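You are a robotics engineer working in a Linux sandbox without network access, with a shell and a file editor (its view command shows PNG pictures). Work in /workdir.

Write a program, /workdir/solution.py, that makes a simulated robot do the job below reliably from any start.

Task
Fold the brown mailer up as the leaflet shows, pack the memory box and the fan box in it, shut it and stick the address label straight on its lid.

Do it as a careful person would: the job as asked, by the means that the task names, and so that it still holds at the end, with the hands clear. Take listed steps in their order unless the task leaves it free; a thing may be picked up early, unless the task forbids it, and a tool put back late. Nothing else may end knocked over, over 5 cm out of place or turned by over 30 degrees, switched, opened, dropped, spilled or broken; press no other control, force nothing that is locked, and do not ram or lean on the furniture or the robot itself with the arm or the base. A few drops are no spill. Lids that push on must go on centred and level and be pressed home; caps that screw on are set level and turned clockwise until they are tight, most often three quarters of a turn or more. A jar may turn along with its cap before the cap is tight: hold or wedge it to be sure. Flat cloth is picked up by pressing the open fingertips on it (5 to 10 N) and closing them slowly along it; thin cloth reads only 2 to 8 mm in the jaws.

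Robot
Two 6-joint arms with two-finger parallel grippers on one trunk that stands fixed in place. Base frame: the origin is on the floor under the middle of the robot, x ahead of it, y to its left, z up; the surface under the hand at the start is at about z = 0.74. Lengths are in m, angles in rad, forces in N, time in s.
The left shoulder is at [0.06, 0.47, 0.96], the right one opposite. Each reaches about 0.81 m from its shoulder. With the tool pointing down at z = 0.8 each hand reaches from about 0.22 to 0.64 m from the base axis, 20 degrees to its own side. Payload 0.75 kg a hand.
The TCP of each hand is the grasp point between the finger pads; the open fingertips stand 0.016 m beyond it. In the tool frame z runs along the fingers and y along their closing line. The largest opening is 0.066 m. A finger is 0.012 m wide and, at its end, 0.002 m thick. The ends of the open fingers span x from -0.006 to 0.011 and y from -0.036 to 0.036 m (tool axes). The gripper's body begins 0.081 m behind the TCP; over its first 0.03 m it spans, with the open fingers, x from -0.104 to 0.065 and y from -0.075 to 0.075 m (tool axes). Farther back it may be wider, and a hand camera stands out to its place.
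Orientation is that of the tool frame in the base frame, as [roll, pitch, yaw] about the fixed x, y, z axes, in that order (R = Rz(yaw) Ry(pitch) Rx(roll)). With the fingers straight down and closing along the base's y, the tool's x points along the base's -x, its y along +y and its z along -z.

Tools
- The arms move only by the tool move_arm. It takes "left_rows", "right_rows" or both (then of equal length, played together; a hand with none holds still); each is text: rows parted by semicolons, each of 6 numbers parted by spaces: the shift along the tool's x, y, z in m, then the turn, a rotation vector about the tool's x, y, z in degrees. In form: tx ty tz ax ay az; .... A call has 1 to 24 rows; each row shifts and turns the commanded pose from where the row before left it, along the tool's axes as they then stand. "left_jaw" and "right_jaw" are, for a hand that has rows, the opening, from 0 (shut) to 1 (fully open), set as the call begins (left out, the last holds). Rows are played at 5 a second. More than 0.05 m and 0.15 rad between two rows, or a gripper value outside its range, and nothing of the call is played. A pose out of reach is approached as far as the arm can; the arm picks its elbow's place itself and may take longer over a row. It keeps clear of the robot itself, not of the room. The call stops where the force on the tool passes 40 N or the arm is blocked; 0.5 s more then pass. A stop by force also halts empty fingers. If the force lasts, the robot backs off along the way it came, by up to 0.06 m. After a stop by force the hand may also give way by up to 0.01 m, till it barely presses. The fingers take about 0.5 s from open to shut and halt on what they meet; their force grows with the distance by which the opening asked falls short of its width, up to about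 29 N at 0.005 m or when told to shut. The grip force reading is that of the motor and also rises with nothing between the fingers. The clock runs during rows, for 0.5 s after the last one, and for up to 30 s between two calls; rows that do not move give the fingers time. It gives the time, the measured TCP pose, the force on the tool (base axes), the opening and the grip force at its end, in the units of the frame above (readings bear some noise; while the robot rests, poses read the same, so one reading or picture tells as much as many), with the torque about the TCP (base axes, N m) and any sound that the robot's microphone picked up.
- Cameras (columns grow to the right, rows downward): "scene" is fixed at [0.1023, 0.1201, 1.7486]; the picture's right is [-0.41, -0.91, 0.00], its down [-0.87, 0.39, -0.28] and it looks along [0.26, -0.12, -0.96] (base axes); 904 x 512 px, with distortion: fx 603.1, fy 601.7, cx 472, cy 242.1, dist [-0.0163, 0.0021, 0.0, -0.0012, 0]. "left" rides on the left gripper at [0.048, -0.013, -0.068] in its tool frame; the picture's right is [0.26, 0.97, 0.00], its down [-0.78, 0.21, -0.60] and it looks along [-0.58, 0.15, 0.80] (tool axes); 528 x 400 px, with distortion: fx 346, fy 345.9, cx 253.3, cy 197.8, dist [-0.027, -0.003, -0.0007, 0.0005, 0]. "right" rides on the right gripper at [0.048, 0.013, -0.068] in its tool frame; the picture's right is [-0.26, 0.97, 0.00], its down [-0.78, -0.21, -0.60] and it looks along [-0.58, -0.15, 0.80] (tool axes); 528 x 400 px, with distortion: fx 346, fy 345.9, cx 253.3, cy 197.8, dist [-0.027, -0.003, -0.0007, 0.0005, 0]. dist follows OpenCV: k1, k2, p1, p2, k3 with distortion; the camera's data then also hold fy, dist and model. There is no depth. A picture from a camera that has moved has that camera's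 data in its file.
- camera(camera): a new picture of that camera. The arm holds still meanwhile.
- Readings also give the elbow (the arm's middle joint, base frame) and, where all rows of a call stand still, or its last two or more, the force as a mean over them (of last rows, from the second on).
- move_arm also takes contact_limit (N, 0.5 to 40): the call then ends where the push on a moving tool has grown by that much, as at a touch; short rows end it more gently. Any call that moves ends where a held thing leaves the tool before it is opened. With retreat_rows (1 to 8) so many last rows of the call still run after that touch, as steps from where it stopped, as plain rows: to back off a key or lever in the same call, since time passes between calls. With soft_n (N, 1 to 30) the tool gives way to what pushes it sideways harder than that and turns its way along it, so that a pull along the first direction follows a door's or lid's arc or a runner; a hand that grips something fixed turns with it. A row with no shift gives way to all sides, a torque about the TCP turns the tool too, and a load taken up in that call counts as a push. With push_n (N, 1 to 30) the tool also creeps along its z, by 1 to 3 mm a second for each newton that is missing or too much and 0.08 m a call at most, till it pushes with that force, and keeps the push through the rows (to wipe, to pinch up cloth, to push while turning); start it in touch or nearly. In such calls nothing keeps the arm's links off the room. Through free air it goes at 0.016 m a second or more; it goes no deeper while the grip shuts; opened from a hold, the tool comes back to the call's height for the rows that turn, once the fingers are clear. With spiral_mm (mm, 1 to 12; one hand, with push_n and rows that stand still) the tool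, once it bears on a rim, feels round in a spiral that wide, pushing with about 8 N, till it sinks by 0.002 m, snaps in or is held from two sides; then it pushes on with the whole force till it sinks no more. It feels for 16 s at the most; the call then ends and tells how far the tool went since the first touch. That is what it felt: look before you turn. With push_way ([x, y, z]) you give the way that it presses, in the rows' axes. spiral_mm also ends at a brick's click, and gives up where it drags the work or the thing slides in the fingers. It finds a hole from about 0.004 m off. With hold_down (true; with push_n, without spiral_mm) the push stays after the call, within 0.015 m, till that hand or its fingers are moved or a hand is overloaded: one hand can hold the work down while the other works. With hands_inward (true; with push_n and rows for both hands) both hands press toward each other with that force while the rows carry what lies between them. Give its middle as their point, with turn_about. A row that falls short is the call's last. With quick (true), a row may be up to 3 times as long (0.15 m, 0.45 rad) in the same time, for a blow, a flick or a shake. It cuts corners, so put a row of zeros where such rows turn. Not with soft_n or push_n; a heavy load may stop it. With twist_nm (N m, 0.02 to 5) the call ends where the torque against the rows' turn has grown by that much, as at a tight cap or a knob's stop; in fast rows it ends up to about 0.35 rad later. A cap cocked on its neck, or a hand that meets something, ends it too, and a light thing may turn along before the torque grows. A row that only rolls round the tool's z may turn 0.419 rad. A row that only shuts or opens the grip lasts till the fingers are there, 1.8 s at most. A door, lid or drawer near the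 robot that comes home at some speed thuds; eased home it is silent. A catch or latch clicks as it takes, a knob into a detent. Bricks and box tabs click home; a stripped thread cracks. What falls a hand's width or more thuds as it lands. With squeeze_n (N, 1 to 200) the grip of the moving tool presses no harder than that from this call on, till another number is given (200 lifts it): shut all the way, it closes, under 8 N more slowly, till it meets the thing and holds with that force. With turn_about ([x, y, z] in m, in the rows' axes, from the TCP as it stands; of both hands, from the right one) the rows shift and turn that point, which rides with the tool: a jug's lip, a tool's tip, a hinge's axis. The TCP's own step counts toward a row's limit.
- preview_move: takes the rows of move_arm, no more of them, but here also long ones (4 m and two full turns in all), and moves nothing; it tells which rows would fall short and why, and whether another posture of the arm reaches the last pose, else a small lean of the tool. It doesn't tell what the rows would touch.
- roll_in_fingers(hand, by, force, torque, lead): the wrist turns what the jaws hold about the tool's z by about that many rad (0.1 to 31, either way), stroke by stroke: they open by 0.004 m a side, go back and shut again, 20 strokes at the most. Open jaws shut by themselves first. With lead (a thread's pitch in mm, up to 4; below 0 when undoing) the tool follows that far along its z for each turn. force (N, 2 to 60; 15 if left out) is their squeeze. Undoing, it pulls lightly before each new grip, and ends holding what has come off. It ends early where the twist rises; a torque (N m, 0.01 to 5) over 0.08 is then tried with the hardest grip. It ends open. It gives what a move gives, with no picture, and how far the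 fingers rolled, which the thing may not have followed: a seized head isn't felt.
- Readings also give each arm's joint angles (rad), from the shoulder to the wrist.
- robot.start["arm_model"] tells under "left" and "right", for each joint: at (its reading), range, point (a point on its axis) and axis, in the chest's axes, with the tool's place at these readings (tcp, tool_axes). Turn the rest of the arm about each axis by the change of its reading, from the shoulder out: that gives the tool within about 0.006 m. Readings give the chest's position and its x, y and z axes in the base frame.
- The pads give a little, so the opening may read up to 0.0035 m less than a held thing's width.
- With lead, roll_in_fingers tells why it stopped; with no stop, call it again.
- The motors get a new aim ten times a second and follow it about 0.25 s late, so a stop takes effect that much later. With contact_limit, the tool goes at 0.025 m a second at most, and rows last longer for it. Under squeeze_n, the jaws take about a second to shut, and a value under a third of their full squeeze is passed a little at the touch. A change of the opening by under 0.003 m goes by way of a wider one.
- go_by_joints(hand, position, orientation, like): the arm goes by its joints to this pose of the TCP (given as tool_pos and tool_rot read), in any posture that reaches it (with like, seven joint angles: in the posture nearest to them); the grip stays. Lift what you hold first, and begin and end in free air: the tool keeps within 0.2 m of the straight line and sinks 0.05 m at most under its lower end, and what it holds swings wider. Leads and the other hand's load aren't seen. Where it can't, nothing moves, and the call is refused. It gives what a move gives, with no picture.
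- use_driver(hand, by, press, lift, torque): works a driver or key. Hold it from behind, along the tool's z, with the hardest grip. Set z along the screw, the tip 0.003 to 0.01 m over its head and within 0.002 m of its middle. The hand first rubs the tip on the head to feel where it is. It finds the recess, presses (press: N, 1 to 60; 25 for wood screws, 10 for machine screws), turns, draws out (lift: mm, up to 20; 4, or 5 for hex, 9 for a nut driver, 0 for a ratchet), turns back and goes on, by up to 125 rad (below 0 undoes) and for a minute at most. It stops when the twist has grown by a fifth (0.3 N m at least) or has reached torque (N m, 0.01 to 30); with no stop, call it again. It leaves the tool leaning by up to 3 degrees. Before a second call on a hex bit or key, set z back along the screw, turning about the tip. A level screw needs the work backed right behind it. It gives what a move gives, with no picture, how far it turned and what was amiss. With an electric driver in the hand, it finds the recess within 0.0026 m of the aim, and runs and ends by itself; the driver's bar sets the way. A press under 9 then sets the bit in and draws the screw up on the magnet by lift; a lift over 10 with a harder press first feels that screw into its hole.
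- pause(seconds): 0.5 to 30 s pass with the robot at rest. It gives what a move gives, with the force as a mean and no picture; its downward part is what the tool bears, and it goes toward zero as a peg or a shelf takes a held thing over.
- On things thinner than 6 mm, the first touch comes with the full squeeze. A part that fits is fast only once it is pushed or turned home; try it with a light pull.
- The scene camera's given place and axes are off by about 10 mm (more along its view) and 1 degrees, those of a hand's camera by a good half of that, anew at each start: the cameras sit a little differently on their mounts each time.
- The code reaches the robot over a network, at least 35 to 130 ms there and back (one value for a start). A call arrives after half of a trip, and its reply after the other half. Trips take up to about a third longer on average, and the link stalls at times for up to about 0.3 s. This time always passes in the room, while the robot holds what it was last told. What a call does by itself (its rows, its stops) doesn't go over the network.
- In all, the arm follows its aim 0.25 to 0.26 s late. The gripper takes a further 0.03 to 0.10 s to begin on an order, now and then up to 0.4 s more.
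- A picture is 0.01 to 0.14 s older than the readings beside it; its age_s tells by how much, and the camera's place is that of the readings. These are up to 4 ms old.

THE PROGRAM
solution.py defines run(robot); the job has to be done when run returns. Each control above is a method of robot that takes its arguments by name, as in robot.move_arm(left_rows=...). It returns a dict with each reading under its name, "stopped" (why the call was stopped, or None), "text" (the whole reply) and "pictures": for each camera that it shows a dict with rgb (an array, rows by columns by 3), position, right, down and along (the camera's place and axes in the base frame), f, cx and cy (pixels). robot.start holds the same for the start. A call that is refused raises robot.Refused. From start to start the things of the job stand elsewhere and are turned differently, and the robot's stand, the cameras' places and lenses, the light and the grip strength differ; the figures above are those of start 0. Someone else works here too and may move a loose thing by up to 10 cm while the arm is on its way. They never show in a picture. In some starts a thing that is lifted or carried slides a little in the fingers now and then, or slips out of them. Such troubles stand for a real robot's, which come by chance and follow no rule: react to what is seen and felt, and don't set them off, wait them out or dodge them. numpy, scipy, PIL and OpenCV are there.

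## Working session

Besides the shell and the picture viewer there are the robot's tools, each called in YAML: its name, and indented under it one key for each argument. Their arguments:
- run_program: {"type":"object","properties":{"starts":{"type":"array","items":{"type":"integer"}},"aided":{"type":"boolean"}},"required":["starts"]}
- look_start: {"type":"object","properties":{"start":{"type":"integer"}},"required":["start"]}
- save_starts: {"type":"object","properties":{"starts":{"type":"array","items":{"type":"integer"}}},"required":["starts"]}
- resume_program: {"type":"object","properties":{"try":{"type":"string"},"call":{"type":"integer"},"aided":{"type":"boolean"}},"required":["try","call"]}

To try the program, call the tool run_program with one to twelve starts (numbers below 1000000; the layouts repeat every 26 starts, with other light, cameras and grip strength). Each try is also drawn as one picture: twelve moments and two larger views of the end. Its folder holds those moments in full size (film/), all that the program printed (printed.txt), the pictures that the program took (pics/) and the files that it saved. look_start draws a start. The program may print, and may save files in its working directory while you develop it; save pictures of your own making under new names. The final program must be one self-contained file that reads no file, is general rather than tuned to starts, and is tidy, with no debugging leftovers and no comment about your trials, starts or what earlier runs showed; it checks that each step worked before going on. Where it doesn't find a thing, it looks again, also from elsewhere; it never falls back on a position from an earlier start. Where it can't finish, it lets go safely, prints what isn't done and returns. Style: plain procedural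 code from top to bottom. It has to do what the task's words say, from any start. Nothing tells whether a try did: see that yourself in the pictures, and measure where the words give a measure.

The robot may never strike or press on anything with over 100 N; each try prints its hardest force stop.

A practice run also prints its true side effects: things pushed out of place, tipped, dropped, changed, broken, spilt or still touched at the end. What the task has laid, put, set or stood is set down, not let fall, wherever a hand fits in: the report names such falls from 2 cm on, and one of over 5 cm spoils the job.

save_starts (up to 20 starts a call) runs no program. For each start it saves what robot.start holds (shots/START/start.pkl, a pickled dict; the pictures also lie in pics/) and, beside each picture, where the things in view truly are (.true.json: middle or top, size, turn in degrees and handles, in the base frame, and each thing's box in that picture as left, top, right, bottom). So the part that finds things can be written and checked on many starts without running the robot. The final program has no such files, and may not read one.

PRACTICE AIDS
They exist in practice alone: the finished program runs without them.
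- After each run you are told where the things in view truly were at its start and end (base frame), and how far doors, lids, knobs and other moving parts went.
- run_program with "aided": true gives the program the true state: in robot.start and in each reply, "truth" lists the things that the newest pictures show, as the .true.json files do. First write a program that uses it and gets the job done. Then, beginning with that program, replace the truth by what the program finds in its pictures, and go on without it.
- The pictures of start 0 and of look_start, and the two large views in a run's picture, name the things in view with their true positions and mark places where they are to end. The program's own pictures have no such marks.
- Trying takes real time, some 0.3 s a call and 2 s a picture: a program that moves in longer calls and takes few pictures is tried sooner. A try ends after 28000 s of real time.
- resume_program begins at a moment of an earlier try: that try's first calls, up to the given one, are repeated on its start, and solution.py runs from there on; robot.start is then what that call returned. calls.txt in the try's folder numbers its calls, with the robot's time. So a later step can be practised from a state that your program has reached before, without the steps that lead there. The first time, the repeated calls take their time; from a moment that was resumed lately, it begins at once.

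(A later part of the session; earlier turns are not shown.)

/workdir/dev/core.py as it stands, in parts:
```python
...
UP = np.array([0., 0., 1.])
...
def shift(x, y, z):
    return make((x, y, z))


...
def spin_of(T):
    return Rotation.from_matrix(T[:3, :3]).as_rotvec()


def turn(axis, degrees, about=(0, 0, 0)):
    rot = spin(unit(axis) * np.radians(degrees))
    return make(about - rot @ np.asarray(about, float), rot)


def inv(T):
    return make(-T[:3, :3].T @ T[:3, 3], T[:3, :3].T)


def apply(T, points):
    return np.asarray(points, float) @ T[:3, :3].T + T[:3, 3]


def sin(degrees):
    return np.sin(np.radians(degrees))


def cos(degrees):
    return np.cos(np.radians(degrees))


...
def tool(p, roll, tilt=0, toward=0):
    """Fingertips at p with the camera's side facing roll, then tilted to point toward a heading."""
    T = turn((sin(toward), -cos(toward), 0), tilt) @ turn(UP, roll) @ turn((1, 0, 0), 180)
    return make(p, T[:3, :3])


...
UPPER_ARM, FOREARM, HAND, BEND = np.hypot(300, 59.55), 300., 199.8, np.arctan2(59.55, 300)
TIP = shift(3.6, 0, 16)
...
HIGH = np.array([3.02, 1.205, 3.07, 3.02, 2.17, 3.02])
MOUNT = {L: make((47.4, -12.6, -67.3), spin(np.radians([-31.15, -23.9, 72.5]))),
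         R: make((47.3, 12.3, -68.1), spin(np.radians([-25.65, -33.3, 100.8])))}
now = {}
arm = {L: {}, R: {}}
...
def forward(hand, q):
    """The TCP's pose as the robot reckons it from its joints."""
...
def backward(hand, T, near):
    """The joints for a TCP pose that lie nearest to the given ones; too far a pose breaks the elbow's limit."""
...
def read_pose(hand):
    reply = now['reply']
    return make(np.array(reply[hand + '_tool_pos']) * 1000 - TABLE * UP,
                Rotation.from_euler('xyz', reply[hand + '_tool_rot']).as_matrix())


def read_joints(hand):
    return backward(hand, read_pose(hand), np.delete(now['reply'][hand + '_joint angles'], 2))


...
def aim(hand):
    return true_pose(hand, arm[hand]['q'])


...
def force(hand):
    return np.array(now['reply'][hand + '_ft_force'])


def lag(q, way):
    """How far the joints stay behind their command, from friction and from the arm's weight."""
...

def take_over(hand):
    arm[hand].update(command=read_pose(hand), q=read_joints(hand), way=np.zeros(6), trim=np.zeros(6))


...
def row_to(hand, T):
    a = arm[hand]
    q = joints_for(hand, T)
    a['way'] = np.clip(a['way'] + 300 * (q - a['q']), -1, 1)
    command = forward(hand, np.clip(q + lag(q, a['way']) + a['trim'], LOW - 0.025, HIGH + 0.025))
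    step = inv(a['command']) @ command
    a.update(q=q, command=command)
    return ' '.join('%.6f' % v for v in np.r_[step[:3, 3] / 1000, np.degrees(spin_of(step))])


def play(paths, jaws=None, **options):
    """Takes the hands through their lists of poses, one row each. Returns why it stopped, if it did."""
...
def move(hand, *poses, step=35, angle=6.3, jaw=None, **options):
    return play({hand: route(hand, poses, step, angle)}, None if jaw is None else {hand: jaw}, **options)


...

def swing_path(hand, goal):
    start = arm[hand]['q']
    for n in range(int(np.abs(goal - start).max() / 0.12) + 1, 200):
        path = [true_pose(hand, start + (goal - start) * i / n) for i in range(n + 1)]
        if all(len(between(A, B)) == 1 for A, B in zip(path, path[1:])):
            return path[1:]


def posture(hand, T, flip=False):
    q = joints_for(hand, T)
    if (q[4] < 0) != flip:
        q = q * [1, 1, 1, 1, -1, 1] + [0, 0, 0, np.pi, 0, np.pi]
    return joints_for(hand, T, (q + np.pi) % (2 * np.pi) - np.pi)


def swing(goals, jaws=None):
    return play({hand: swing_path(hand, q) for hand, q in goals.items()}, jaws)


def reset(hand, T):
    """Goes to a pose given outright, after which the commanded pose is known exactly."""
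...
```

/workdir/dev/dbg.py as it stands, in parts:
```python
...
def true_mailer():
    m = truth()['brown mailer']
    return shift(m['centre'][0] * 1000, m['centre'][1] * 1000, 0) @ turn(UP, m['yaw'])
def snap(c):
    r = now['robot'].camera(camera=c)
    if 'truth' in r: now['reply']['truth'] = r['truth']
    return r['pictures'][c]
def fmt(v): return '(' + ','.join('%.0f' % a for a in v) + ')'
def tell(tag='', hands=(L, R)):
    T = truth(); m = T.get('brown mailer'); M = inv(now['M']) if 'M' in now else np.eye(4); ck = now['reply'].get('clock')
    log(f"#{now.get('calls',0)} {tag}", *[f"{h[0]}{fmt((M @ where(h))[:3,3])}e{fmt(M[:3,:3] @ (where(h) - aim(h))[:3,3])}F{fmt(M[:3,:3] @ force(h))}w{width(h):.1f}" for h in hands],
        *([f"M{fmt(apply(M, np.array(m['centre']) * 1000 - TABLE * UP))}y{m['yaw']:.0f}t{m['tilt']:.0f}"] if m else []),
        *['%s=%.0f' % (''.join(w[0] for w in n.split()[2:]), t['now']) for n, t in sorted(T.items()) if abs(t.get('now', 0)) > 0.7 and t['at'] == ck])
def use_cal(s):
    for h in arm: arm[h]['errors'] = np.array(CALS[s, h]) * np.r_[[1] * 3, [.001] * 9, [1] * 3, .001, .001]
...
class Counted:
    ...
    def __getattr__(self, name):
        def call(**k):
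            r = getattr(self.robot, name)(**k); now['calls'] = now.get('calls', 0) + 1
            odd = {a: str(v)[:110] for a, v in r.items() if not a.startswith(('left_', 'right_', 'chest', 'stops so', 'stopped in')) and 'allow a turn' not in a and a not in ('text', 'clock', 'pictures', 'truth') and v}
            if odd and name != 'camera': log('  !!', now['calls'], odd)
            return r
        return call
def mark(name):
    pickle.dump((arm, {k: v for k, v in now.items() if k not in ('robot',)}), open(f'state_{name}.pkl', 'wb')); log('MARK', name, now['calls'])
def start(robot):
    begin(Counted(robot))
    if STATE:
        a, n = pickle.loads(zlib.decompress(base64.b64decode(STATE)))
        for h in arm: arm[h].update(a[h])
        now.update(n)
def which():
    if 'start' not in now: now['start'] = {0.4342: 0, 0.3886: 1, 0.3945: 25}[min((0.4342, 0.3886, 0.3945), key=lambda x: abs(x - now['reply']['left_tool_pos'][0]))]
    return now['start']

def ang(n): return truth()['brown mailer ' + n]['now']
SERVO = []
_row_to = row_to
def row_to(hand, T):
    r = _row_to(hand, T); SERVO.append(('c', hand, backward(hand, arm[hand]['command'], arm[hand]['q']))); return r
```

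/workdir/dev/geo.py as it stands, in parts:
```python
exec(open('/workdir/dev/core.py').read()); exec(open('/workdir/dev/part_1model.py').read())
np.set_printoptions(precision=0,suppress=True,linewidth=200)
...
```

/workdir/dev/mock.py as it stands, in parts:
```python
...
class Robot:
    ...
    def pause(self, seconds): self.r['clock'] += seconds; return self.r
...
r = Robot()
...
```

```bash
cd /workdir && python3 - <<'P'
s=open('dev/core.py').read()
s=s.replace("""def take_over(hand):
    arm[hand].update(command=read_pose(hand), q=read_joints(hand), way=np.zeros(6), trim=np.zeros(6))
""","""def give(hand, q, press):
    \"\"\"How far the joints yield when the fingertips press down with this force.\"\"\"
    heights = np.array([(forward(hand, q + dq) @ TIP)[2, 3] for dq in np.r_[np.eye(6), np.zeros((1, 6))] * 1e-3])
    return press * (heights[6] - heights[:6]) / STIFFNESS


def take_over(hand):
    arm[hand].update(command=read_pose(hand), q=read_joints(hand), way=np.zeros(6), press=0)
""")
s=s.replace("lag(q, a['way']) + a['trim']","lag(q, a['way']) + give(hand, q, a['press'])")
s=s.replace("MOUNT = {L:","STIFFNESS = np.array([43., 265., 227., 20., 37., 10.])\nMOUNT = {L:")
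s=s.replace("""def swing_path(hand""","""def press(hand, newtons):
    for level in np.linspace(arm[hand]['press'], newtons, int(abs(newtons - arm[hand]['press']) / 9) + 2)[1:]:
        arm[hand]['press'] = level
        play({hand: [aim(hand)]})


def swing_path(hand""")
open('dev/core.py','w').write(s)
s=open('dev/dbg.py').read()
s=s[:s.index('SERVO = []')]+'''SERVO = []
def wait(t): now['reply'] = now['robot'].pause(seconds=t)
'''
s=s.replace("""            if odd and""","""            if name == 'move_arm':
                now['reply'] = r
                for h in arm: SERVO.append((h, backward(h, arm[h]['command'], arm[h]['q']), read_joints(h), force(h), r[h + '_wrist_torque']))
            if odd and""")
s=s.replace("def mark(name):\n","def mark(name):\n    pickle.dump(SERVO, open('servo.pkl', 'wb'))\n")
open('dev/dbg.py','w').write(s)
P
cat > dev/e10.py <<'P'
def pad(M, p, toward, roll, tilt=0, lean=None):
    T = tool(p, roll, tilt, toward if lean is None else lean)
    return M @ T @ shift(0, 33 * np.sign(T[:3, 1] @ (cos(toward), sin(toward), 0)), 0)
def hop(hand, T, z=170, jaw=None):
    A = aim(hand).copy(); A[2, 3] = max(A[2, 3], z); B = T.copy(); B[2, 3] = max(B[2, 3], z)
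    move(hand, A); swing({hand: posture(hand, B)}, None if jaw is None else {hand: jaw}); move(hand, T)
def run(robot):
    start(robot); use_cal(which()); snap('scene'); M = now['M'] = true_mailer()
    for h in arm: reset(h, shift(0, 0, 10) @ aim(h))
    move(R, tool((330, -100, 200), -118))
    G = tool((0, 20, 3), -90); goal = shift(405, 360, 0) @ turn(UP, -90)
    hop(L, M @ shift(0, 0, 10) @ G, jaw=66); move(L, M @ G, step=5); press(L, 12); tell('pressed', [L])
    move(L, goal @ G, step=10, angle=2); tell('dragged', [L]); press(L, 0); move(L, goal @ shift(0, 0, 100) @ G)
    now['M'] = goal; tell('at goal', [L]); M = now['M'] = true_mailer()
    H = tool(apply(M, (203, -10, 6)), -118, 40, 62)
    move(R, shift(0, 0, 120) @ H, shift(0, 0, 10) @ H); move(R, H, step=5); press(R, 16); tell('hold'); mark('held')
    F = lambda a, r, z=0: pad(M, (70, -56.5 - r * cos(a), r * sin(a) + z), 90, 0, 7)
    hop(L, F(0, 74, 10), 80); move(L, F(0, 74, -1), step=5); tell('down', [L]); move(L, F(0, 65, -1), step=3); tell('in', [L])
    move(L, *[F(a, 65 - a / 10) for a in range(4, 30, 4)]); tell(28, [L]); snap(L)
    move(L, *[F(a, 63) for a in range(32, 70, 6)]); tell(68, [L])
    move(L, F(80, 62, -6), F(90, 52), *[F(a, 52, 3) for a in range(96, 150, 6)]); tell(144); snap(L); wait(6)
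    move(L, *[F(a, 52, 3) for a in range(135, 70, -9)], F(80, 52, 80)); tell('front'); mark('front')
    M = now['M'] = true_mailer()
    B = lambda a, r, z=0: pad(M, (-97, 124.7 + r * cos(a), r * sin(a) + z), -109, -19, 7) @ np.eye(4)
    B = lambda a, r, z=0, k=0: pad(M, (-97, 124.7 + r * cos(a), r * sin(a) + z), -100, 170, 7 + 20 * k, -100 + 100 * k)
    hop(L, B(0, 106, 10), 120); move(L, B(0, 106, -1), step=5); tell('down', [L]); move(L, B(0, 95, -1), step=3); tell('in', [L])
    move(L, *[B(a, 95 - a / 10) for a in range(3, 30, 3)]); tell(27, [L]); snap(L)
    move(L, *[B(a, 92, 0, (a - 30) / 45) for a in range(30, 76, 5)]); tell(75, [L]); snap(L); mark('lid')
P
dev/b e10 && python3 dev/mock.py 1
```

```text
16:20:38
         ~~~~~~~~^^^
  File "/workdir/solution.py", line 435, in run
    hop(L, F(0, 74, 10), 80); move(L, F(0, 74, -1), step=5); tell('down', [L]); move(L, F(0, 65, -1), step=3); tell('in', [L])
    ~~~^^^^^^^^^^^^^^^^^^^^^
  File "/workdir/solution.py", line 423, in hop
    move(hand, A); swing({hand: posture(hand, B)}, None if jaw is None else {hand: jaw}); move(hand, T)
                   ~~~~~^^^^^^^^^^^^^^^^^^^^^^^^^^^^^^^^^^^^^^^^^^^^^^^^^^^^^^^^^^^^^^^^
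  File "/workdir/solution.py", line 294, in swing
    return play({hand: swing_path(hand, q) for hand, q in goals.items()}, jaws)
  File "/workdir/solution.py", line 240, in play
    raise Failed('the %s arm does not reach %s %s' % (hand, T[:3, 3].round(), np.degrees(q).round()))
<run_path>.Failed: the left arm does not reach [293. 151.  80.] [ 58.  19. 111.  -9.  48. 174.]
```

run_program:
  starts: [1,25]
  aided: true

```text
start 1: the program ran to its end; ended at 64 s after 40 calls; force stops 0; side effects: mailer right inner is still touched; picture: runs/016_start1/film.png
truly, at the start (base frame, m): brown mailer middle [0.364, 0.248, 0.741], turned -72.0 degrees; memory box middle [0.339, -0.088, 0.748], turned -11.0 degrees; brown mailer inside top [0.368, 0.249, 0.743], turned -72.0 degrees; fan box middle [0.404, -0.174, 0.751], turned 10.0 degrees; address label middle [0.389, -0.307, 0.815], turned -99.0 degrees; brown mailer back wall middle [0.45, 0.276, 0.741], turned to -0.0 degrees (shut 90.0, open 0.0); brown mailer right outer wall middle [0.404, 0.127, 0.741], turned to -0.0 degrees (shut 90.0, open 0.0); brown mailer front wall middle [0.278, 0.219, 0.741], turned to 0.0 degrees (shut 90.0, open 0.0); brown mailer right back ear middle [0.485, 0.167, 0.741], turned to 0.0 degrees (shut 90.0, open 0.0); label feeder middle [0.414, -0.311, 0.777], turned -99.0 degrees; brown mailer right front ear middle [0.316, 0.11, 0.741], turned to -0.0 degrees (shut 90.0, open 0.0); brown mailer right wall top middle [0.416, 0.091, 0.741], turned to 0.0 degrees (shut 90.0, open 0.0); brown mailer left outer wall middle [0.324, 0.368, 0.741], turned to -0.0 degrees (shut 90.0, open 0.0); brown mailer left back ear middle [0.412, 0.385, 0.741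], turned to 0.0 degrees (shut 90.0, open 0.0); mailer leaflet middle [0.603, -0.158, 0.873], turned -88.0 degrees; brown mailer lid middle [0.534, 0.304, 0.741], turned to -0.0 degrees (shut 90.0, open 0.0)
truly, at the end (base frame, m): brown mailer middle [0.381, 0.313, 0.742], turned -74.0 degrees; memory box middle [0.339, -0.088, 0.748], turned -11.0 degrees; brown mailer inside top [0.385, 0.314, 0.743], turned -74.0 degrees; fan box middle [0.404, -0.174, 0.751], turned 10.0 degrees; address label middle [0.389, -0.307, 0.815], turned -99.0 degrees; brown mailer right inner wall middle [0.437, 0.119, 0.741], turned to 0.6 degrees (shut 90.0, open 0.0); brown mailer right wall top middle [0.427, 0.155, 0.741], turned to -0.2 degrees (shut 90.0, open 0.0); brown mailer right outer wall middle [0.416, 0.19, 0.742], turned to -0.4 degrees (shut 90.0, open 0.0); brown mailer left back ear middle [0.434, 0.448, 0.742], turned to 0.1 degrees (shut 90.0, open 0.0); brown mailer left lid wing middle [0.523, 0.466, 0.742], turned to 1.1 degrees (shut 90.0, open 0.0); brown mailer right front ear middle [0.327, 0.177, 0.743], turned to 1.3 degrees (shut 90.0, open 0.0); brown mailer right back ear middle [0.498, 0.227, 0.742], turned to 0.6 degrees (shut 90.0, open 0.0); brown mailer back wall middle [0.468, 0.338, 0.742], turned to 0.0 degrees (shut 90.0, open 0.0); brown mailer lid middle [0.553, 0.363, 0.742], turned to 0.0 degrees (shut 90.0, open 0.0); brown mailer left outer wall middle [0.345, 0.435, 0.742], turned to 0.2 degrees (shut 90.0, open 0.0); brown mailer left wall top middle [0.335, 0.471, 0.742], turned to 0.0 degrees (shut 90.0, open 0.0)
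truly, parts that move: brown mailer back wall turns from 90 (shut) to 0 (open) degrees: -0 at the start, -0 to 7.6 on the way, 0 at the end; brown mailer right outer wall turns from 90 (shut) to 0 (open) degrees: -0 at the start, -0.4 to 1.7 on the way, -0.4 at the end; brown mailer front wall turns from 90 (shut) to 0 (open) degrees: 0 at the start, 0 to 0.1 on the way, 0.1 at the end; brown mailer right back ear turns from 90 (shut) to 0 (open) degrees: 0 at the start, 0 to 0.6 on the way, 0.6 at the end; brown mailer right front ear turns from 90 (shut) to 0 (open) degrees: -0 at the start, -0 to 1.3 on the way, 1.3 at the end; brown mailer right wall top turns from 90 (shut) to 0 (open) degrees: 0 at the start, -0.2 to 0.6 on the way, -0.2 at the end; brown mailer left outer wall turns from 90 (shut) to 0 (open) degrees: -0 at the start, -0 to 0.2 on the way, 0.2 at the end; brown mailer left back ear turns from 90 (shut) to 0 (open) degrees: 0 at the start, 0 to 0.1 on the way, 0.1 at the end

start 25: the program crashed; ended at 47 s after 31 calls; force stops 0; side effects: mailer right inner is still touched; picture: runs/016_start25/film.png
truly, at the start (base frame, m): brown mailer middle [0.404, 0.244, 0.741], turned -95.0 degrees; memory box middle [0.479, -0.156, 0.748], turned 93.0 degrees; brown mailer inside top [0.408, 0.244, 0.743], turned -95.0 degrees; fan box middle [0.366, -0.147, 0.751], turned 158.0 degrees; address label middle [0.395, -0.305, 0.815], turned -93.0 degrees; brown mailer front wall middle [0.314, 0.251, 0.741], turned to 0.0 degrees (shut 90.0, open 0.0); brown mailer back wall middle [0.494, 0.237, 0.741], turned to -0.0 degrees (shut 90.0, open 0.0); label feeder middle [0.42, -0.306, 0.777], turned -93.0 degrees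; brown mailer right outer wall middle [0.393, 0.117, 0.741], turned to -0.0 degrees (shut 90.0, open 0.0); brown mailer left outer wall middle [0.414, 0.371, 0.741], turned to -0.0 degrees (shut 90.0, open 0.0); brown mailer right front ear middle [0.306, 0.137, 0.741], turned to -0.0 degrees (shut 90.0, open 0.0); brown mailer left front ear middle [0.325, 0.366, 0.741], turned to -0.0 degrees (shut 90.0, open 0.0); brown mailer right back ear middle [0.483, 0.122, 0.741], turned to 0.0 degrees (shut 90.0, open 0.0); brown mailer left back ear middle [0.502, 0.351, 0.741], turned to 0.0 degrees (shut 90.0, open 0.0); brown mailer right wall top middle [0.39, 0.08, 0.741], turned to 0.0 degrees (shut 90.0, open 0.0); brown mailer left wall top middle [0.417, 0.408, 0.741], turned to 0.0 degrees (shut 90.0, open 0.0)
truly, at the end (base frame, m): brown mailer middle [0.463, 0.299, 0.742], turned -108.0 degrees; memory box middle [0.479, -0.156, 0.748], turned 93.0 degrees; brown mailer inside top [0.467, 0.298, 0.743], turned -108.0 degrees; fan box middle [0.366, -0.147, 0.751], turned 158.0 degrees; address label middle [0.395, -0.305, 0.815], turned -93.0 degrees; brown mailer right inner wall middle [0.402, 0.107, 0.741], turned to 0.3 degrees (shut 90.0, open 0.0); brown mailer right wall top middle [0.413, 0.142, 0.741], turned to -0.2 degrees (shut 90.0, open 0.0); brown mailer right outer wall middle [0.424, 0.178, 0.742], turned to -0.0 degrees (shut 90.0, open 0.0); brown mailer right front ear middle [0.343, 0.217, 0.742], turned to 0.2 degrees (shut 90.0, open 0.0); brown mailer right back ear middle [0.513, 0.162, 0.742], turned to 0.4 degrees (shut 90.0, open 0.0); brown mailer front wall middle [0.378, 0.327, 0.742], turned to 0.1 degrees (shut 90.0,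 open 0.0); brown mailer right lid wing middle [0.601, 0.142, 0.742], turned to 0.8 degrees (shut 90.0, open 0.0); brown mailer back wall middle [0.55, 0.271, 0.742], turned to -0.0 degrees (shut 90.0, open 0.0); brown mailer left front ear middle [0.414, 0.436, 0.742], turned to -0.1 degrees (shut 90.0, open 0.0); brown mailer left outer wall middle [0.503, 0.42, 0.742], turned to 0.3 degrees (shut 90.0, open 0.0); brown mailer lid middle [0.634, 0.244, 0.742], turned to 0.0 degrees (shut 90.0, open 0.0)
truly, parts that move: brown mailer front wall turns from 90 (shut) to 0 (open) degrees: 0 at the start, 0 to 14.8 on the way, 0.1 at the end; brown mailer back wall turns from 90 (shut) to 0 (open) degrees: -0 at the start, -1.2 to -0 on the way, -0 at the end; brown mailer right outer wall turns from 90 (shut) to 0 (open) degrees: -0 at the start, -4.4 to 0.1 on the way, -0 at the end; brown mailer left outer wall turns from 90 (shut) to 0 (open) degrees: -0 at the start, -0.2 to 0.3 on the way, 0.3 at the end; brown mailer right front ear turns from 90 (shut) to 0 (open) degrees: -0 at the start, -0 to 0.2 on the way, 0.2 at the end; brown mailer left front ear turns from 90 (shut) to 0 (open) degrees: -0 at the start, -0.1 to -0 on the way, -0.1 at the end; brown mailer right back ear turns from 90 (shut) to 0 (open) degrees: 0 at the start, 0 to 0.4 on the way, 0.4 at the end; brown mailer left back ear turns from 90 (shut) to 0 (open) degrees: 0 at the start, 0 to 0 on the way, -0 at the end
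Traceback (most recent call last):
  File "solution.py", line 443, in run
    hop(L, B(0, 106, 10), 120); move(L, B(0, 106, -1), step=5); tell('down', [L]); move(L, B(0, 95, -1), step=3); tell('in', [L])
    ~~~^^^^^^^^^^^^^^^^^^^^^^^
  File "solution.py", line 423, in hop
    move(hand, A); swing({hand: posture(hand, B)}, None if jaw is None else {hand: jaw}); move(hand, T)
                   ~~~~~^^^^^^^^^^^^^^^^^^^^^^^^^^^^^^^^^^^^^^^^^^^^^^^^^^^^^^^^^^^^^^^^
  File "solution.py", line 294, in swing
    return play({hand: swing_path(hand, q) for hand, q in goals.items()}, jaws)
  File "solution.py", line 240, in play
    raise Failed('the %s arm does not reach %s %s' % (hand, T[:3, 3].round(), np.degrees(q).round()))
<run_path>.Failed: the left arm does not reach [622. 343. 112.] [  15.   67.   15.   -5.  104. -103.]
```

```bash
cd /workdir && dev/r 4 0.6
```

```text
runs/016_start1 16:23:49
#10 pressed l(-1,22,4)e(-1,2,1)F(-1,-0,20)w65.9 M(0,0,1)y-72t0
#11 dragged l(-80,84,4)e(7,-8,1)F(0,-6,6)w65.6 M(-51,45,1)y-77t0
#14 at goal l(-1,19,104)e(-1,-1,1)F(1,-1,-5)w65.9 M(46,-12,2)y-77t0
#18 hold l(-39,42,106)e(-1,0,3)F(1,0,-3)w65.9 r(202,-9,6)e(-1,1,-0)F(-9,11,15)w66.0 M(-1,0,2)y-77t0
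MARK held 18
#22 down l(70,-97,5)e(0,1,2)F(1,1,9)w65.9 M(-1,0,2)y-77t0
#23 in l(71,-96,5)e(1,-8,2)F(-9,-10,15)w65.9 M(-1,0,2)y-77t0
#24 28 l(70,-79,33)e(-0,-1,-0)F(-0,-1,-6)w65.9 M(-1,0,2)y-77t0
#26 68 l(69,-48,63)e(-1,-1,1)F(-2,-2,-2)w65.9 M(-1,0,2)y-77t0
#27 144 l(70,17,38)e(0,-1,-0)F(-5,-6,2)w65.9 r(202,-10,6)e(-1,0,-0)F(-7,7,15)w66.0 M(-1,0,2)y-77t0
#30 front l(69,-34,135)e(-1,-1,0)F(0,-1,-5)w65.9 r(203,-10,6)e(-0,0,-0)F(-5,6,16)w66.0 M(-0,0,2)y-77t0
MARK front 30
#35 down l(-104,198,6)e(-1,0,3)F(0,0,6)w65.5 M(-0,0,2)y-77t0
#36 in l(-106,192,6)e(-3,4,3)F(2,14,-4)w66.1 M(-0,-2,2)y-76t0
#37 27 l(-110,180,50)e(-7,5,4)F(0,14,-4)w66.1 M(-1,-8,8)y-75t3 bw=8 llw=1 l=6 rfe=1 riw=1 row=2
#39 75 l(-102,117,88)e(-0,1,2)F(1,8,-2)w66.1 M(-2,-12,2)y-74t0 llw=1 rfe=1
MARK lid 40
runs/016_start25 16:23:49
#10 pressed l(-3,19,4)e(-3,-1,1)F(-2,-4,20)w65.7 M(0,0,1)y-95t0
#11 dragged l(-110,10,4)e(8,-1,1)F(5,5,4)w65.2 M(-69,-5,1)y-95t0
#14 at goal l(1,25,104)e(1,5,1)F(0,1,-4)w65.9 M(46,0,1)y-95t0
#18 hold l(-47,22,105)e(1,6,2)F(-0,3,-5)w65.9 r(202,-13,7)e(-1,-3,1)F(-1,1,17)w65.8 M(0,-0,1)y-95t0
MARK held 18
#22 down l(70,-96,3)e(-0,2,0)F(1,1,4)w65.9 M(0,-1,2)y-95t0
#23 in l(68,-90,2)e(-2,-1,-1)F(-2,-5,1)w65.9 M(0,-1,2)y-95t0
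#24 28 l(70,-88,29)e(0,-9,-4)F(0,-7,-7)w65.9 M(2,1,25)y-95t6 fw=9 riw=6 row=-4 rwt=5
#26 68 l(66,-60,56)e(-4,-12,-6)F(-8,-13,2)w65.9 M(18,39,66)y-104t23 bw=-1 fw=15 riw=12 row=-1 rwt=12
#27 144 l(71,19,36)e(1,0,-1)F(-2,-5,2)w65.9 r(207,-6,6)e(4,4,-0)F(-0,1,18)w65.9 M(10,59,2)y-108t0 rlw=1
#30 front l(71,-33,136)e(1,0,1)F(-1,-0,-4)w65.9 r(207,-6,6)e(4,4,-0)F(-0,2,19)w65.9 M(10,59,2)y-108t0 rlw=1
MARK front 30
```

View /workdir/runs/016_start25/film.png

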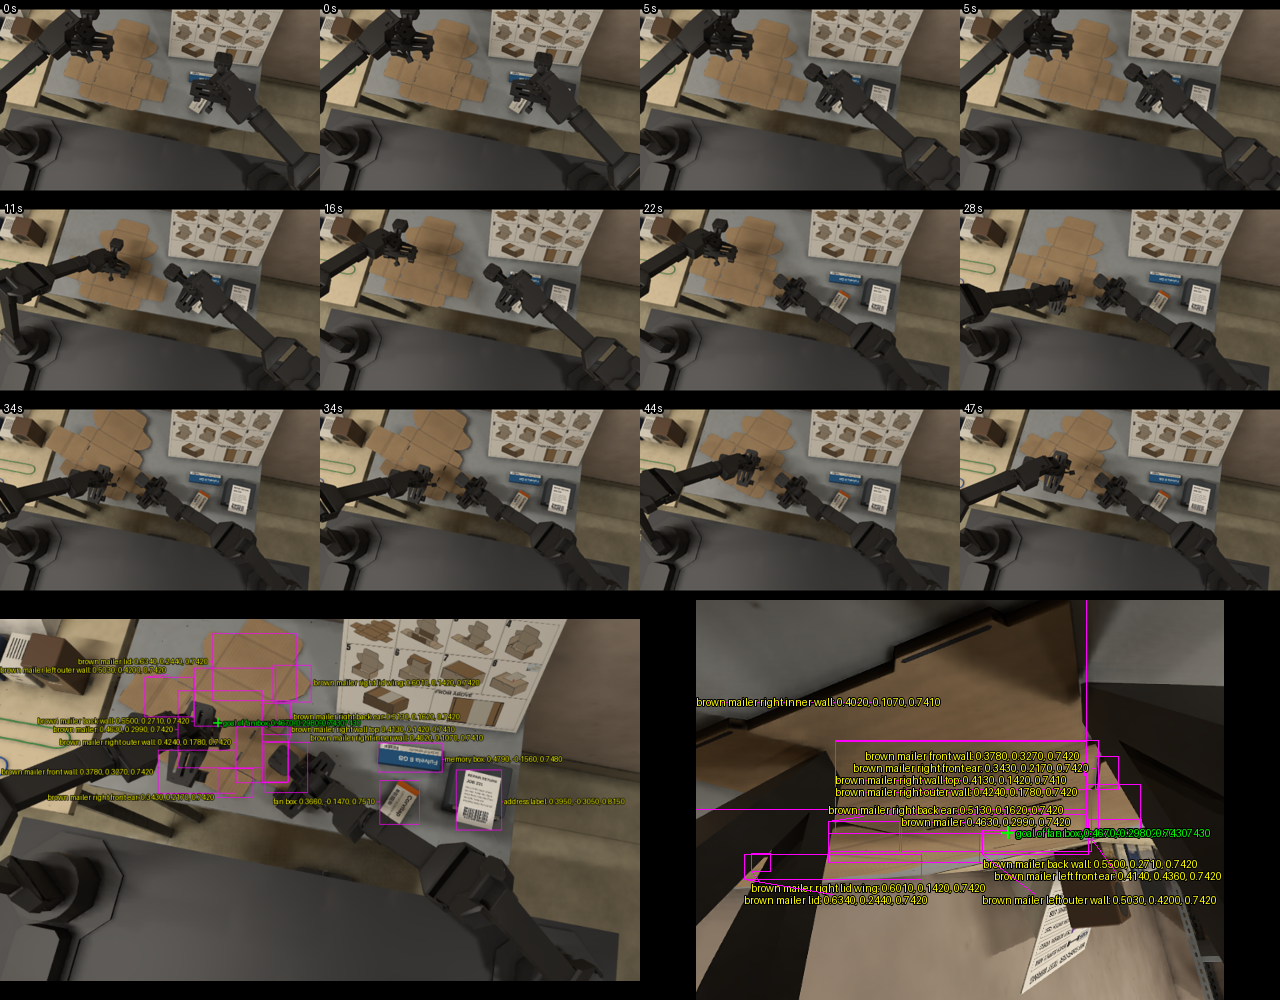

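```bash
cd /workdir && cat > dev/kfit.py <<'P'
exec(open('/workdir/dev/geo.py').read())
import pickle,glob,sys
np.set_printoptions(precision=2)
def jac(h,q):
    T=forward(h,q); J=[]
    for i in range(6):
        U=forward(h,q+1e-5*np.eye(6)[i]); J.append(np.r_[(U-T)[:3,3]/1000,spin_of(U@inv(T))]/1e-5)
    return np.array(J).T
S=sum((pickle.load(open(f,'rb')) for f in sys.argv[1:]),[])
rows=[[] for j in range(6)]
for h,c,q,F,Tq in S:
    tau=jac(h,q).T@np.r_[F,Tq]
    s,k=np.sin([q[1]+q[2],q[3],q[4]]),np.cos([q[1]+q[2],q[3],q[4]]); w=s[0]*k[2]+k[0]*k[1]*s[2]
    G=[[],[np.sin(q[1]+BEND),s[0],w],[s[0],w],[s.prod()],[k[0]*s[2]+s[0]*k[1]*k[2]],[]]
    for j in range(6): rows[j].append([tau[j],q[j]-c[j],1]+G[j])
for j in range(6):
    A=np.array(rows[j]); x=np.linalg.lstsq(A[:,1:],A[:,0],rcond=None)[0]; print(j,x,'res %.3f of %.3f'%(np.std(A[:,1:]@x-A[:,0]),A[:,0].std()))
P
python3 dev/kfit.py runs/016*/servo.pkl; cat runs/013_start1/log.txt | cut -c1-170
```

```text
0 [54.2   0.01] res 0.322 of 0.483
1 [162.34  -0.88  -3.     0.61  -5.29] res 1.624 of 5.496
2 [192.65   1.54  -3.66  -4.15] res 1.413 of 4.116
3 [15.57  0.06  1.3 ] res 0.194 of 0.231
4 [81.32  0.22 -0.75] res 0.932 of 1.720
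5 [3.95 0.01] res 0.087 of 0.090
#5 gripped l(-96,189,22)e(0,-2,-4)F(-3,-4,9)w7.6 M(16,-0,2)y-72t0 llw=30
MARK a 6
#9 (70, 53.0, 23.0) M(22,3,2)y-73t0 llw=23
#14 (90, 81.1, 38.2) M(22,-0,2)y-75t0 llw=38
#19 (90, 89.4, 42.3) M(6,0,2)y-77t0 llw=42
#25 (90, 89.5, 51.6) M(4,3,2)y-77t0 llw=52
#30 (120, 119.9, 59.0) M(4,3,2)y-79t0 llw=59
#33 ('lift', 0) M(0,0,2)y-78t0 llw=70
#34 ('lift', 15) M(-3,2,7)y-78t2 llw=68
#35 ('lift', 30) M(-3,-0,17)y-78t5 llw=66
#36 ('lift', 60) M(-5,-2,38)y-78t11 llw=60
#37 ('lift', 90) M(-7,-1,61)y-78t16 llw=55
#38 ('lift', 0) M(-2,-2,2)y-79t0 llw=70
MARK b 40
```

```bash
cd /workdir && python3 - <<'P'
s=open('dev/e10.py').read()
open('dev/dbg.py','a').write(s[:s.index('def run')]+'''
def dq(h): return fmt((read_joints(h) - arm[h]['q']) * 1000) + 'T' + fmt(np.array(now['reply'][h + '_wrist_torque']) * 100)
''')
P
cat > dev/e11.py <<'P'
def run(robot):
    start(robot); use_cal(which()); snap('scene'); M = now['M'] = true_mailer()
    for h in arm: reset(h, shift(0, 0, 10) @ aim(h))
    S = lambda a, r, z=0: pad(M, (-168 - r * cos(a), 0, r * sin(a) + z), 0, -90, 7)
    hop(L, S(0, 71, 10), 200, jaw=66)
    H = tool(apply(M, (72, 15, 6)), -118, 43, 62)
    hop(R, shift(0, 0, 10) @ H); move(R, H, step=5); press(R, 16); tell('hold'); mark('held')
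    move(L, S(0, 71, 0), step=3); tell('down', [L]); move(L, S(0, 58, 0), step=3); tell('in' + dq(L), [L])
    move(L, S(5, 58), step=.7); tell('5' + dq(L), [L])
    for a, r in ((10, 58), (20, 58), (30, 58), (45, 60), (60, 62), (75, 62)): move(L, S(a, r), step=4); tell('%d' % a + dq(L), [L])
    move(L, S(90, 45), step=4); tell('90' + dq(L), [L])
    for a in (100, 110, 120, 110, 100, 80, 60): move(L, S(a, 45), step=4); tell('%d' % a + dq(L), [L])
    F = lambda a, r, z=0: pad(M, (-70, -56.5 - r * cos(a), r * sin(a) + z), 90, 0, 7)
    move(L, S(30, 90, 30)); hop(L, F(0, 73, 10), 80); move(L, F(0, 73, 0), step=3); tell('down', [L]); move(L, F(0, 60, 0), step=3); tell('in' + dq(L), [L])
    move(L, F(5, 60), step=.7); tell('5' + dq(L), [L])
    for a, r in ((10, 60), (20, 60), (30, 60), (45, 62), (60, 64), (75, 64)): move(L, F(a, r), step=4); tell('%d' % a + dq(L), [L])
    for a in (90, 100, 110, 100, 80, 60): move(L, F(a, 50), step=4); tell('%d' % a + dq(L), [L])
    mark('b')
P
dev/b e11 && python3 dev/mock.py 25
```

```text
16:26:19
         ~~~~~~~~^^^
  File "/workdir/solution.py", line 432, in run
    hop(R, shift(0, 0, 10) @ H); move(R, H, step=5); press(R, 16); tell('hold'); mark('held')
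    ~~~^^^^^^^^^^^^^^^^^^^^^^^^
  File "/workdir/solution.py", line 423, in hop
    move(hand, A); swing({hand: posture(hand, B)}, None if jaw is None else {hand: jaw}); move(hand, T)
                                                                                          ~~~~^^^^^^^^^
  File "/workdir/solution.py", line 264, in move
    return play({hand: route(hand, poses, step, angle)}, None if jaw is None else {hand: jaw}, **options)
  File "/workdir/solution.py", line 240, in play
    raise Failed('the %s arm does not reach %s %s' % (hand, T[:3, 3].round(), np.degrees(q).round()))
<run_path>.Failed: the right arm does not reach [413. 171.  16.] [61. 69. 39.  2. 28. -4.]
```

```bash
cd /workdir && sed -i 's/(72, 15, 6)/(74, -5, 6)/; s/pad(M, (-70, -56.5 - r \* cos(a), r \* sin(a) + z), 90, 0, 7)/pad(M, (-110, 53.5 + r * cos(a), r * sin(a) + z), -90, 180, 7)/; s/(45, 62), (60, 64), (75, 64))/(45, 62), (60, 64), (50, 64), (40, 64), (20, 70))/; /for a in (90, 100, 110, 100, 80, 60)/d' dev/e11.py && dev/b e11 && python3 dev/mock.py 0
```

```text
16:26:30
mock ok 54 s 1 pictures
```

run_program:
  starts: [0]
  aided: true

```text
start 0: the program ran to its end; ended at 59 s after 44 calls; force stops 0; side effects: mailer is still touched; picture: runs/017_start0/film.png
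truly, at the start (base frame, m): brown mailer middle [0.372, 0.244, 0.741], turned -90.0 degrees; memory box middle [0.349, -0.075, 0.748], turned 179.0 degrees; brown mailer inside top [0.376, 0.244, 0.743], turned -90.0 degrees; fan box middle [0.486, -0.017, 0.751], turned 91.0 degrees; address label middle [0.357, -0.228, 0.815], turned -115.0 degrees; brown mailer back wall middle [0.463, 0.244, 0.741], turned to -0.0 degrees (shut 90.0, open 0.0); brown mailer right back ear middle [0.462, 0.129, 0.741], turned to 0.0 degrees (shut 90.0, open 0.0); brown mailer lid middle [0.552, 0.244, 0.741], turned to -0.0 degrees (shut 90.0, open 0.0); brown mailer left back ear middle [0.461, 0.359, 0.741], turned to 0.0 degrees (shut 90.0, open 0.0); brown mailer right outer wall middle [0.373, 0.116, 0.741], turned to -0.0 degrees (shut 90.0, open 0.0); brown mailer right inner wall middle [0.373, 0.042, 0.741], turned to 0.0 degrees (shut 90.0, open 0.0); brown mailer left outer wall middle [0.372, 0.371, 0.741], turned to -0.0 degrees (shut 90.0, open 0.0); brown mailer front wall middle [0.282, 0.243, 0.741], turned to 0.0 degrees (shut 90.0, open 0.0); label feeder middle [0.381, -0.24, 0.777], turned -115.0 degrees; brown mailer right lid wing middle [0.552, 0.137, 0.741], turned to 0.0 degrees (shut 90.0, open 0.0); brown mailer left lid wing middle [0.551, 0.351, 0.741], turned to 0.0 degrees (shut 90.0, open 0.0)
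truly, at the end (base frame, m): brown mailer middle [0.371, 0.242, 0.741], turned -89.0 degrees; memory box middle [0.349, -0.075, 0.748], turned 179.0 degrees; brown mailer inside top [0.375, 0.243, 0.743], turned -89.0 degrees; fan box middle [0.486, -0.017, 0.751], turned 91.0 degrees; address label middle [0.357, -0.228, 0.815], turned -115.0 degrees; brown mailer left back ear middle [0.458, 0.359, 0.742], turned to 0.6 degrees (shut 90.0, open 0.0); brown mailer right outer wall middle [0.373, 0.115, 0.741], turned to 0.0 degrees (shut 90.0, open 0.0); brown mailer right front ear middle [0.283, 0.126, 0.742], turned to 0.0 degrees (shut 90.0, open 0.0); brown mailer left lid wing middle [0.548, 0.352, 0.742], turned to -0.0 degrees (shut 90.0, open 0.0); brown mailer left outer wall middle [0.369, 0.37, 0.742], turned to 0.4 degrees (shut 90.0, open 0.0); brown mailer right back ear middle [0.462, 0.129, 0.742], turned to 0.0 degrees (shut 90.0, open 0.0); brown mailer front wall middle [0.281, 0.241, 0.742], turned to 0.0 degrees (shut 90.0, open 0.0); brown mailer back wall middle [0.461, 0.244, 0.742], turned to 0.0 degrees (shut 90.0, open 0.0); brown mailer left wall top middle [0.368, 0.407, 0.742], turned to -0.4 degrees (shut 90.0, open 0.0); brown mailer right inner wall middle [0.374, 0.041, 0.742], turned to -0.0 degrees (shut 90.0, open 0.0); brown mailer left inner wall middle [0.368, 0.444, 0.742], turned to -0.4 degrees (shut 90.0, open 0.0)
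truly, parts that move: brown mailer back wall turns from 90 (shut) to 0 (open) degrees: -0 at the start, -0 to 3.2 on the way, 0 at the end; brown mailer right back ear turns from 90 (shut) to 0 (open) degrees: 0 at the start, 0 to 0 on the way, 0 at the end; brown mailer lid turns from 90 (shut) to 0 (open) degrees: -0 at the start, -0 to -0 on the way, -0 at the end; brown mailer left back ear turns from 90 (shut) to 0 (open) degrees: 0 at the start, 0 to 4.5 on the way, 0.6 at the end; brown mailer right outer wall turns from 90 (shut) to 0 (open) degrees: -0 at the start, -0 to -0 on the way, 0 at the end; brown mailer right inner wall turns from 90 (shut) to 0 (open) degrees: 0 at the start, 0 to 0 on the way, -0 at the end; brown mailer left outer wall turns from 90 (shut) to 0 (open) degrees: -0 at the start, -0 to 2.9 on the way, 0.4 at the end; brown mailer front wall turns from 90 (shut) to 0 (open) degrees: 0 at the start, 0 to 0 on the way, 0 at the end
```

```bash
cd /workdir && cat runs/017*/log.txt
```

```text
#12 hold l(-207,-2,13)e(-0,-2,-1)F(-1,0,3)w66.2 r(72,-8,6)e(-2,-3,0)F(-6,2,16)w66.1 M(0,0,1)y-90t0
MARK held 12
#13 down l(-207,-2,5)e(-1,-2,1)F(-1,-6,10)w66.1 M(1,0,1)y-90t0
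#14 in(-40,-6,7,-7,1,2)T(52,9,16) l(-207,-1,5)e(-13,-1,1)F(-9,-7,14)w66.2 M(1,0,1)y-90t0
#15 5(-20,-0,4,-11,1,9)T(7,-10,-3) l(-201,-2,8)e(-7,-2,-1)F(-7,2,-6)w66.2 M(1,0,1)y-90t0 low=2
#16 10(-20,0,3,-12,2,5)T(7,-7,-2) l(-200,-2,13)e(-8,-2,-1)F(-6,2,-5)w66.2 M(1,0,1)y-90t0 liw=1 low=2 lwt=2
#17 20(-25,2,2,-14,3,2)T(3,-15,-5) l(-199,-2,23)e(-9,-2,-1)F(-5,-1,-5)w66.2 M(1,0,1)y-90t0 liw=4 low=3 lwt=5
#18 30(-29,-2,5,-15,3,-3)T(9,-12,0) l(-196,-2,33)e(-11,-2,-0)F(-7,-2,-4)w66.2 M(1,0,1)y-90t0 liw=9 low=3 lwt=9
#19 45(-2,2,-2,-1,9,-2)T(-5,-9,-8) l(-178,-1,46)e(-1,-1,-0)F(-1,-1,-5)w66.2 M(1,0,1)y-90t0
#20 60(-1,-0,4,-5,-2,2)T(-5,-11,-2) l(-167,-1,57)e(-1,-1,-1)F(-1,-2,-5)w66.2 M(1,0,1)y-90t0
#21 75(-1,-2,3,-4,1,0)T(1,-10,-5) l(-152,-1,64)e(-1,-1,0)F(-1,-1,-4)w66.2 M(1,0,1)y-90t0
#22 90(-3,6,-5,8,-4,-7)T(5,9,-15) l(-135,2,48)e(0,2,-1)F(-2,-4,2)w66.2 M(1,0,1)y-90t0
#23 100(-2,4,0,3,-5,1)T(-5,14,-4) l(-128,0,47)e(-0,0,-1)F(-2,-3,1)w66.2 M(1,0,1)y-90t0
#24 110(-1,4,-2,2,-3,2)T(-1,11,-5) l(-120,1,45)e(-0,1,-1)F(-2,-4,2)w66.2 M(2,0,1)y-90t0
#25 120(-3,3,3,0,-5,-1)T(-1,10,-16) l(-114,-0,42)e(-1,-0,-1)F(-2,-5,2)w66.2 M(2,0,1)y-90t0
#26 110(-4,2,-3,4,-3,-5)T(4,-11,8) l(-120,2,46)e(-1,2,0)F(1,5,-3)w66.2 M(2,0,1)y-90t0
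#27 100(-2,1,2,4,-7,-6)T(4,-6,3) l(-128,1,48)e(-0,1,-1)F(3,5,-4)w66.2 M(2,0,1)y-90t0
#28 80(2,1,1,4,-6,1)T(2,-7,13) l(-142,0,48)e(1,0,-0)F(2,5,-3)w66.2 M(2,0,1)y-90t0
#29 60(1,6,-5,5,0,-5)T(1,8,9) l(-157,1,42)e(1,1,-1)F(1,2,3)w66.2 M(2,0,1)y-90t0
#34 down l(-110,95,5)e(0,2,1)F(-1,-3,9)w66.2 M(2,0,1)y-90t0
#35 in(-7,-1,-10,-2,-7,-3)T(6,5,-7) l(-111,87,6)e(-1,7,2)F(1,11,-5)w66.2 M(2,-1,1)y-89t0 bw=1 lbe=2
#36 5(-6,2,-5,-3,-15,3)T(-1,-22,-2) l(-112,86,9)e(-2,6,-0)F(0,9,-6)w66.2 M(1,-1,1)y-89t0 bw=3 lbe=4
#37 10(-0,2,-2,3,-5,-1)T(-1,-9,-10) l(-109,81,14)e(1,2,-1)F(1,7,-4)w66.2 M(1,-1,1)y-89t0
#38 20(-2,3,-1,3,-8,-3)T(-1,-10,-9) l(-110,79,23)e(0,2,-1)F(1,7,-4)w66.2 M(1,-1,1)y-89t0
#39 30(-4,1,1,2,-8,-4)T(1,-12,-11) l(-111,74,33)e(-1,2,-1)F(2,9,-5)w66.2 M(1,-1,1)y-89t0
#40 45(-2,-3,5,4,-4,-2)T(3,-12,-14) l(-110,64,48)e(-0,-1,-0)F(0,4,-3)w66.2 M(1,-1,1)y-89t0
#41 60(-4,6,-7,5,2,-6)T(-3,-10,-10) l(-110,54,59)e(-0,2,-1)F(1,7,-4)w66.2 M(2,-1,1)y-89t0
#42 50(-2,8,-6,6,3,-4)T(2,1,10) l(-109,62,51)e(1,0,-2)F(-2,-6,1)w66.2 M(2,-1,1)y-89t0
#43 40(-1,7,-4,1,-1,-4)T(0,5,8) l(-110,70,43)e(-0,1,-2)F(-1,-6,3)w66.2 M(2,-1,1)y-89t0
#44 20(0,5,-5,-0,1,2)T(1,6,15) l(-110,87,27)e(0,1,-1)F(-2,-7,2)w66.2 M(2,-1,1)y-89t0
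MARK b 44
```

```bash
cd /workdir
cat > dev/e12.py <<'P'
def run(robot):
    start(robot); use_cal(1); snap('scene'); now['M'] = true_mailer()
    name, H, d, l, roll = 'left lid wing', np.array((-82, 191, 1.5)), 180, 59.5, -90
    e = np.array([cos(d), sin(d), 0])
    G = lambda a, r, o=0, z=0: now['M'] @ tool(H + r * (e * cos(a) + UP * sin(a)) + o * (e * sin(a) - UP * cos(a)) + z * UP, roll, a - 90, d)
    for a in (70, 90, 105, 120, 120, 105, 90, 75, 90, 105, 120, 75):
        move(L, G(a, 25)); tell((a, ang(name), dq(L)), [L])
        if a == 120: wait(5)
P
dev/b e12; sed -n 42,47p runs/015_start1/calls.txt | cut -c1-100
```

```text
16:30:31
42 108.7 s camera
43 110.1 s move_arm
44 111.2 s move_arm
45 114.8 s pause
46 115.7 s move_arm
47 117.1 s move_arm
```

resume_program:
  try: "015_start1"
  call: 44
  aided: true

```text
start 1: the program ran to its end; ended at 143 s after 16 calls; force stops 0; side effects: none; picture: runs/018_start1/film.png
truly, at the start (base frame, m): brown mailer middle [0.364, 0.248, 0.741], turned -72.0 degrees; memory box middle [0.339, -0.088, 0.748], turned -11.0 degrees; brown mailer inside top [0.368, 0.249, 0.743], turned -72.0 degrees; fan box middle [0.404, -0.174, 0.751], turned 10.0 degrees; address label middle [0.389, -0.307, 0.815], turned -99.0 degrees; brown mailer back wall middle [0.45, 0.276, 0.741], turned to -0.0 degrees (shut 90.0, open 0.0); brown mailer right outer wall middle [0.404, 0.127, 0.741], turned to -0.0 degrees (shut 90.0, open 0.0); brown mailer front wall middle [0.278, 0.219, 0.741], turned to 0.0 degrees (shut 90.0, open 0.0); brown mailer right back ear middle [0.485, 0.167, 0.741], turned to 0.0 degrees (shut 90.0, open 0.0); label feeder middle [0.414, -0.311, 0.777], turned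 -99.0 degrees; brown mailer right front ear middle [0.316, 0.11, 0.741], turned to -0.0 degrees (shut 90.0, open 0.0); brown mailer right wall top middle [0.416, 0.091, 0.741], turned to 0.0 degrees (shut 90.0, open 0.0); brown mailer left outer wall middle [0.324, 0.368, 0.741], turned to -0.0 degrees (shut 90.0, open 0.0); brown mailer left back ear middle [0.412, 0.385, 0.741], turned to 0.0 degrees (shut 90.0, open 0.0); mailer leaflet middle [0.603, -0.158, 0.873], turned -88.0 degrees; brown mailer lid middle [0.534, 0.304, 0.741], turned to -0.0 degrees (shut 90.0, open 0.0)
truly, at the end (base frame, m): brown mailer middle [0.383, 0.22, 0.742], turned -76.0 degrees; memory box middle [0.339, -0.088, 0.748], turned -11.0 degrees; brown mailer inside top [0.387, 0.221, 0.743], turned -76.0 degrees; fan box middle [0.404, -0.174, 0.751], turned 10.0 degrees; address label middle [0.389, -0.307, 0.815], turned -99.0 degrees; brown mailer left lid wing middle [0.533, 0.365, 0.75], turned to 19.6 degrees (shut 90.0, open 0.0); brown mailer left back ear middle [0.443, 0.353, 0.742], turned to 0.3 degrees (shut 90.0, open 0.0); brown mailer lid middle [0.558, 0.262, 0.742], turned to 0.0 degrees (shut 90.0, open 0.0); brown mailer tuck flap middle [0.641, 0.282, 0.742], turned to 0.5 degrees (shut 90.0, open 0.0); brown mailer back wall middle [0.472, 0.241, 0.742], turned to 0.0 degrees (shut 90.0, open 0.0); brown mailer left outer wall middle [0.353, 0.343, 0.742], turned to 0.0 degrees (shut 90.0, open 0.0); brown mailer left wall top middle [0.344, 0.38, 0.742], turned to -0.1 degrees (shut 90.0, open 0.0); brown mailer left inner wall middle [0.336, 0.415, 0.742], turned to 0.1 degrees (shut 90.0, open 0.0); brown mailer right lid wing middle [0.583, 0.158,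 0.742], turned to 0.3 degrees (shut 90.0, open 0.0); brown mailer right back ear middle [0.497, 0.129, 0.742], turned to 0.2 degrees (shut 90.0, open 0.0); brown mailer left front ear middle [0.27, 0.31, 0.742], turned to 0.2 degrees (shut 90.0, open 0.0)
truly, parts that move: brown mailer back wall turns from 90 (shut) to 0 (open) degrees: -0 at the start, -0 to -0 on the way, 0 at the end; brown mailer right outer wall turns from 90 (shut) to 0 (open) degrees: -0 at the start, -0 to -0 on the way, 0 at the end; brown mailer front wall turns from 90 (shut) to 0 (open) degrees: 0 at the start, 0 to 0 on the way, 0 at the end; brown mailer right back ear turns from 90 (shut) to 0 (open) degrees: 0 at the start, 0 to 0.2 on the way, 0.2 at the end; brown mailer right front ear turns from 90 (shut) to 0 (open) degrees: -0 at the start, -0 to -0 on the way, -0 at the end; brown mailer right wall top turns from 90 (shut) to 0 (open) degrees: 0 at the start, 0 to 0 on the way, 0 at the end; brown mailer left outer wall turns from 90 (shut) to 0 (open) degrees: -0 at the start, -0 to 0.1 on the way, 0 at the end; brown mailer left back ear turns from 90 (shut) to 0 (open) degrees: 0 at the start, 0 to 0.3 on the way, 0.3 at the end
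```

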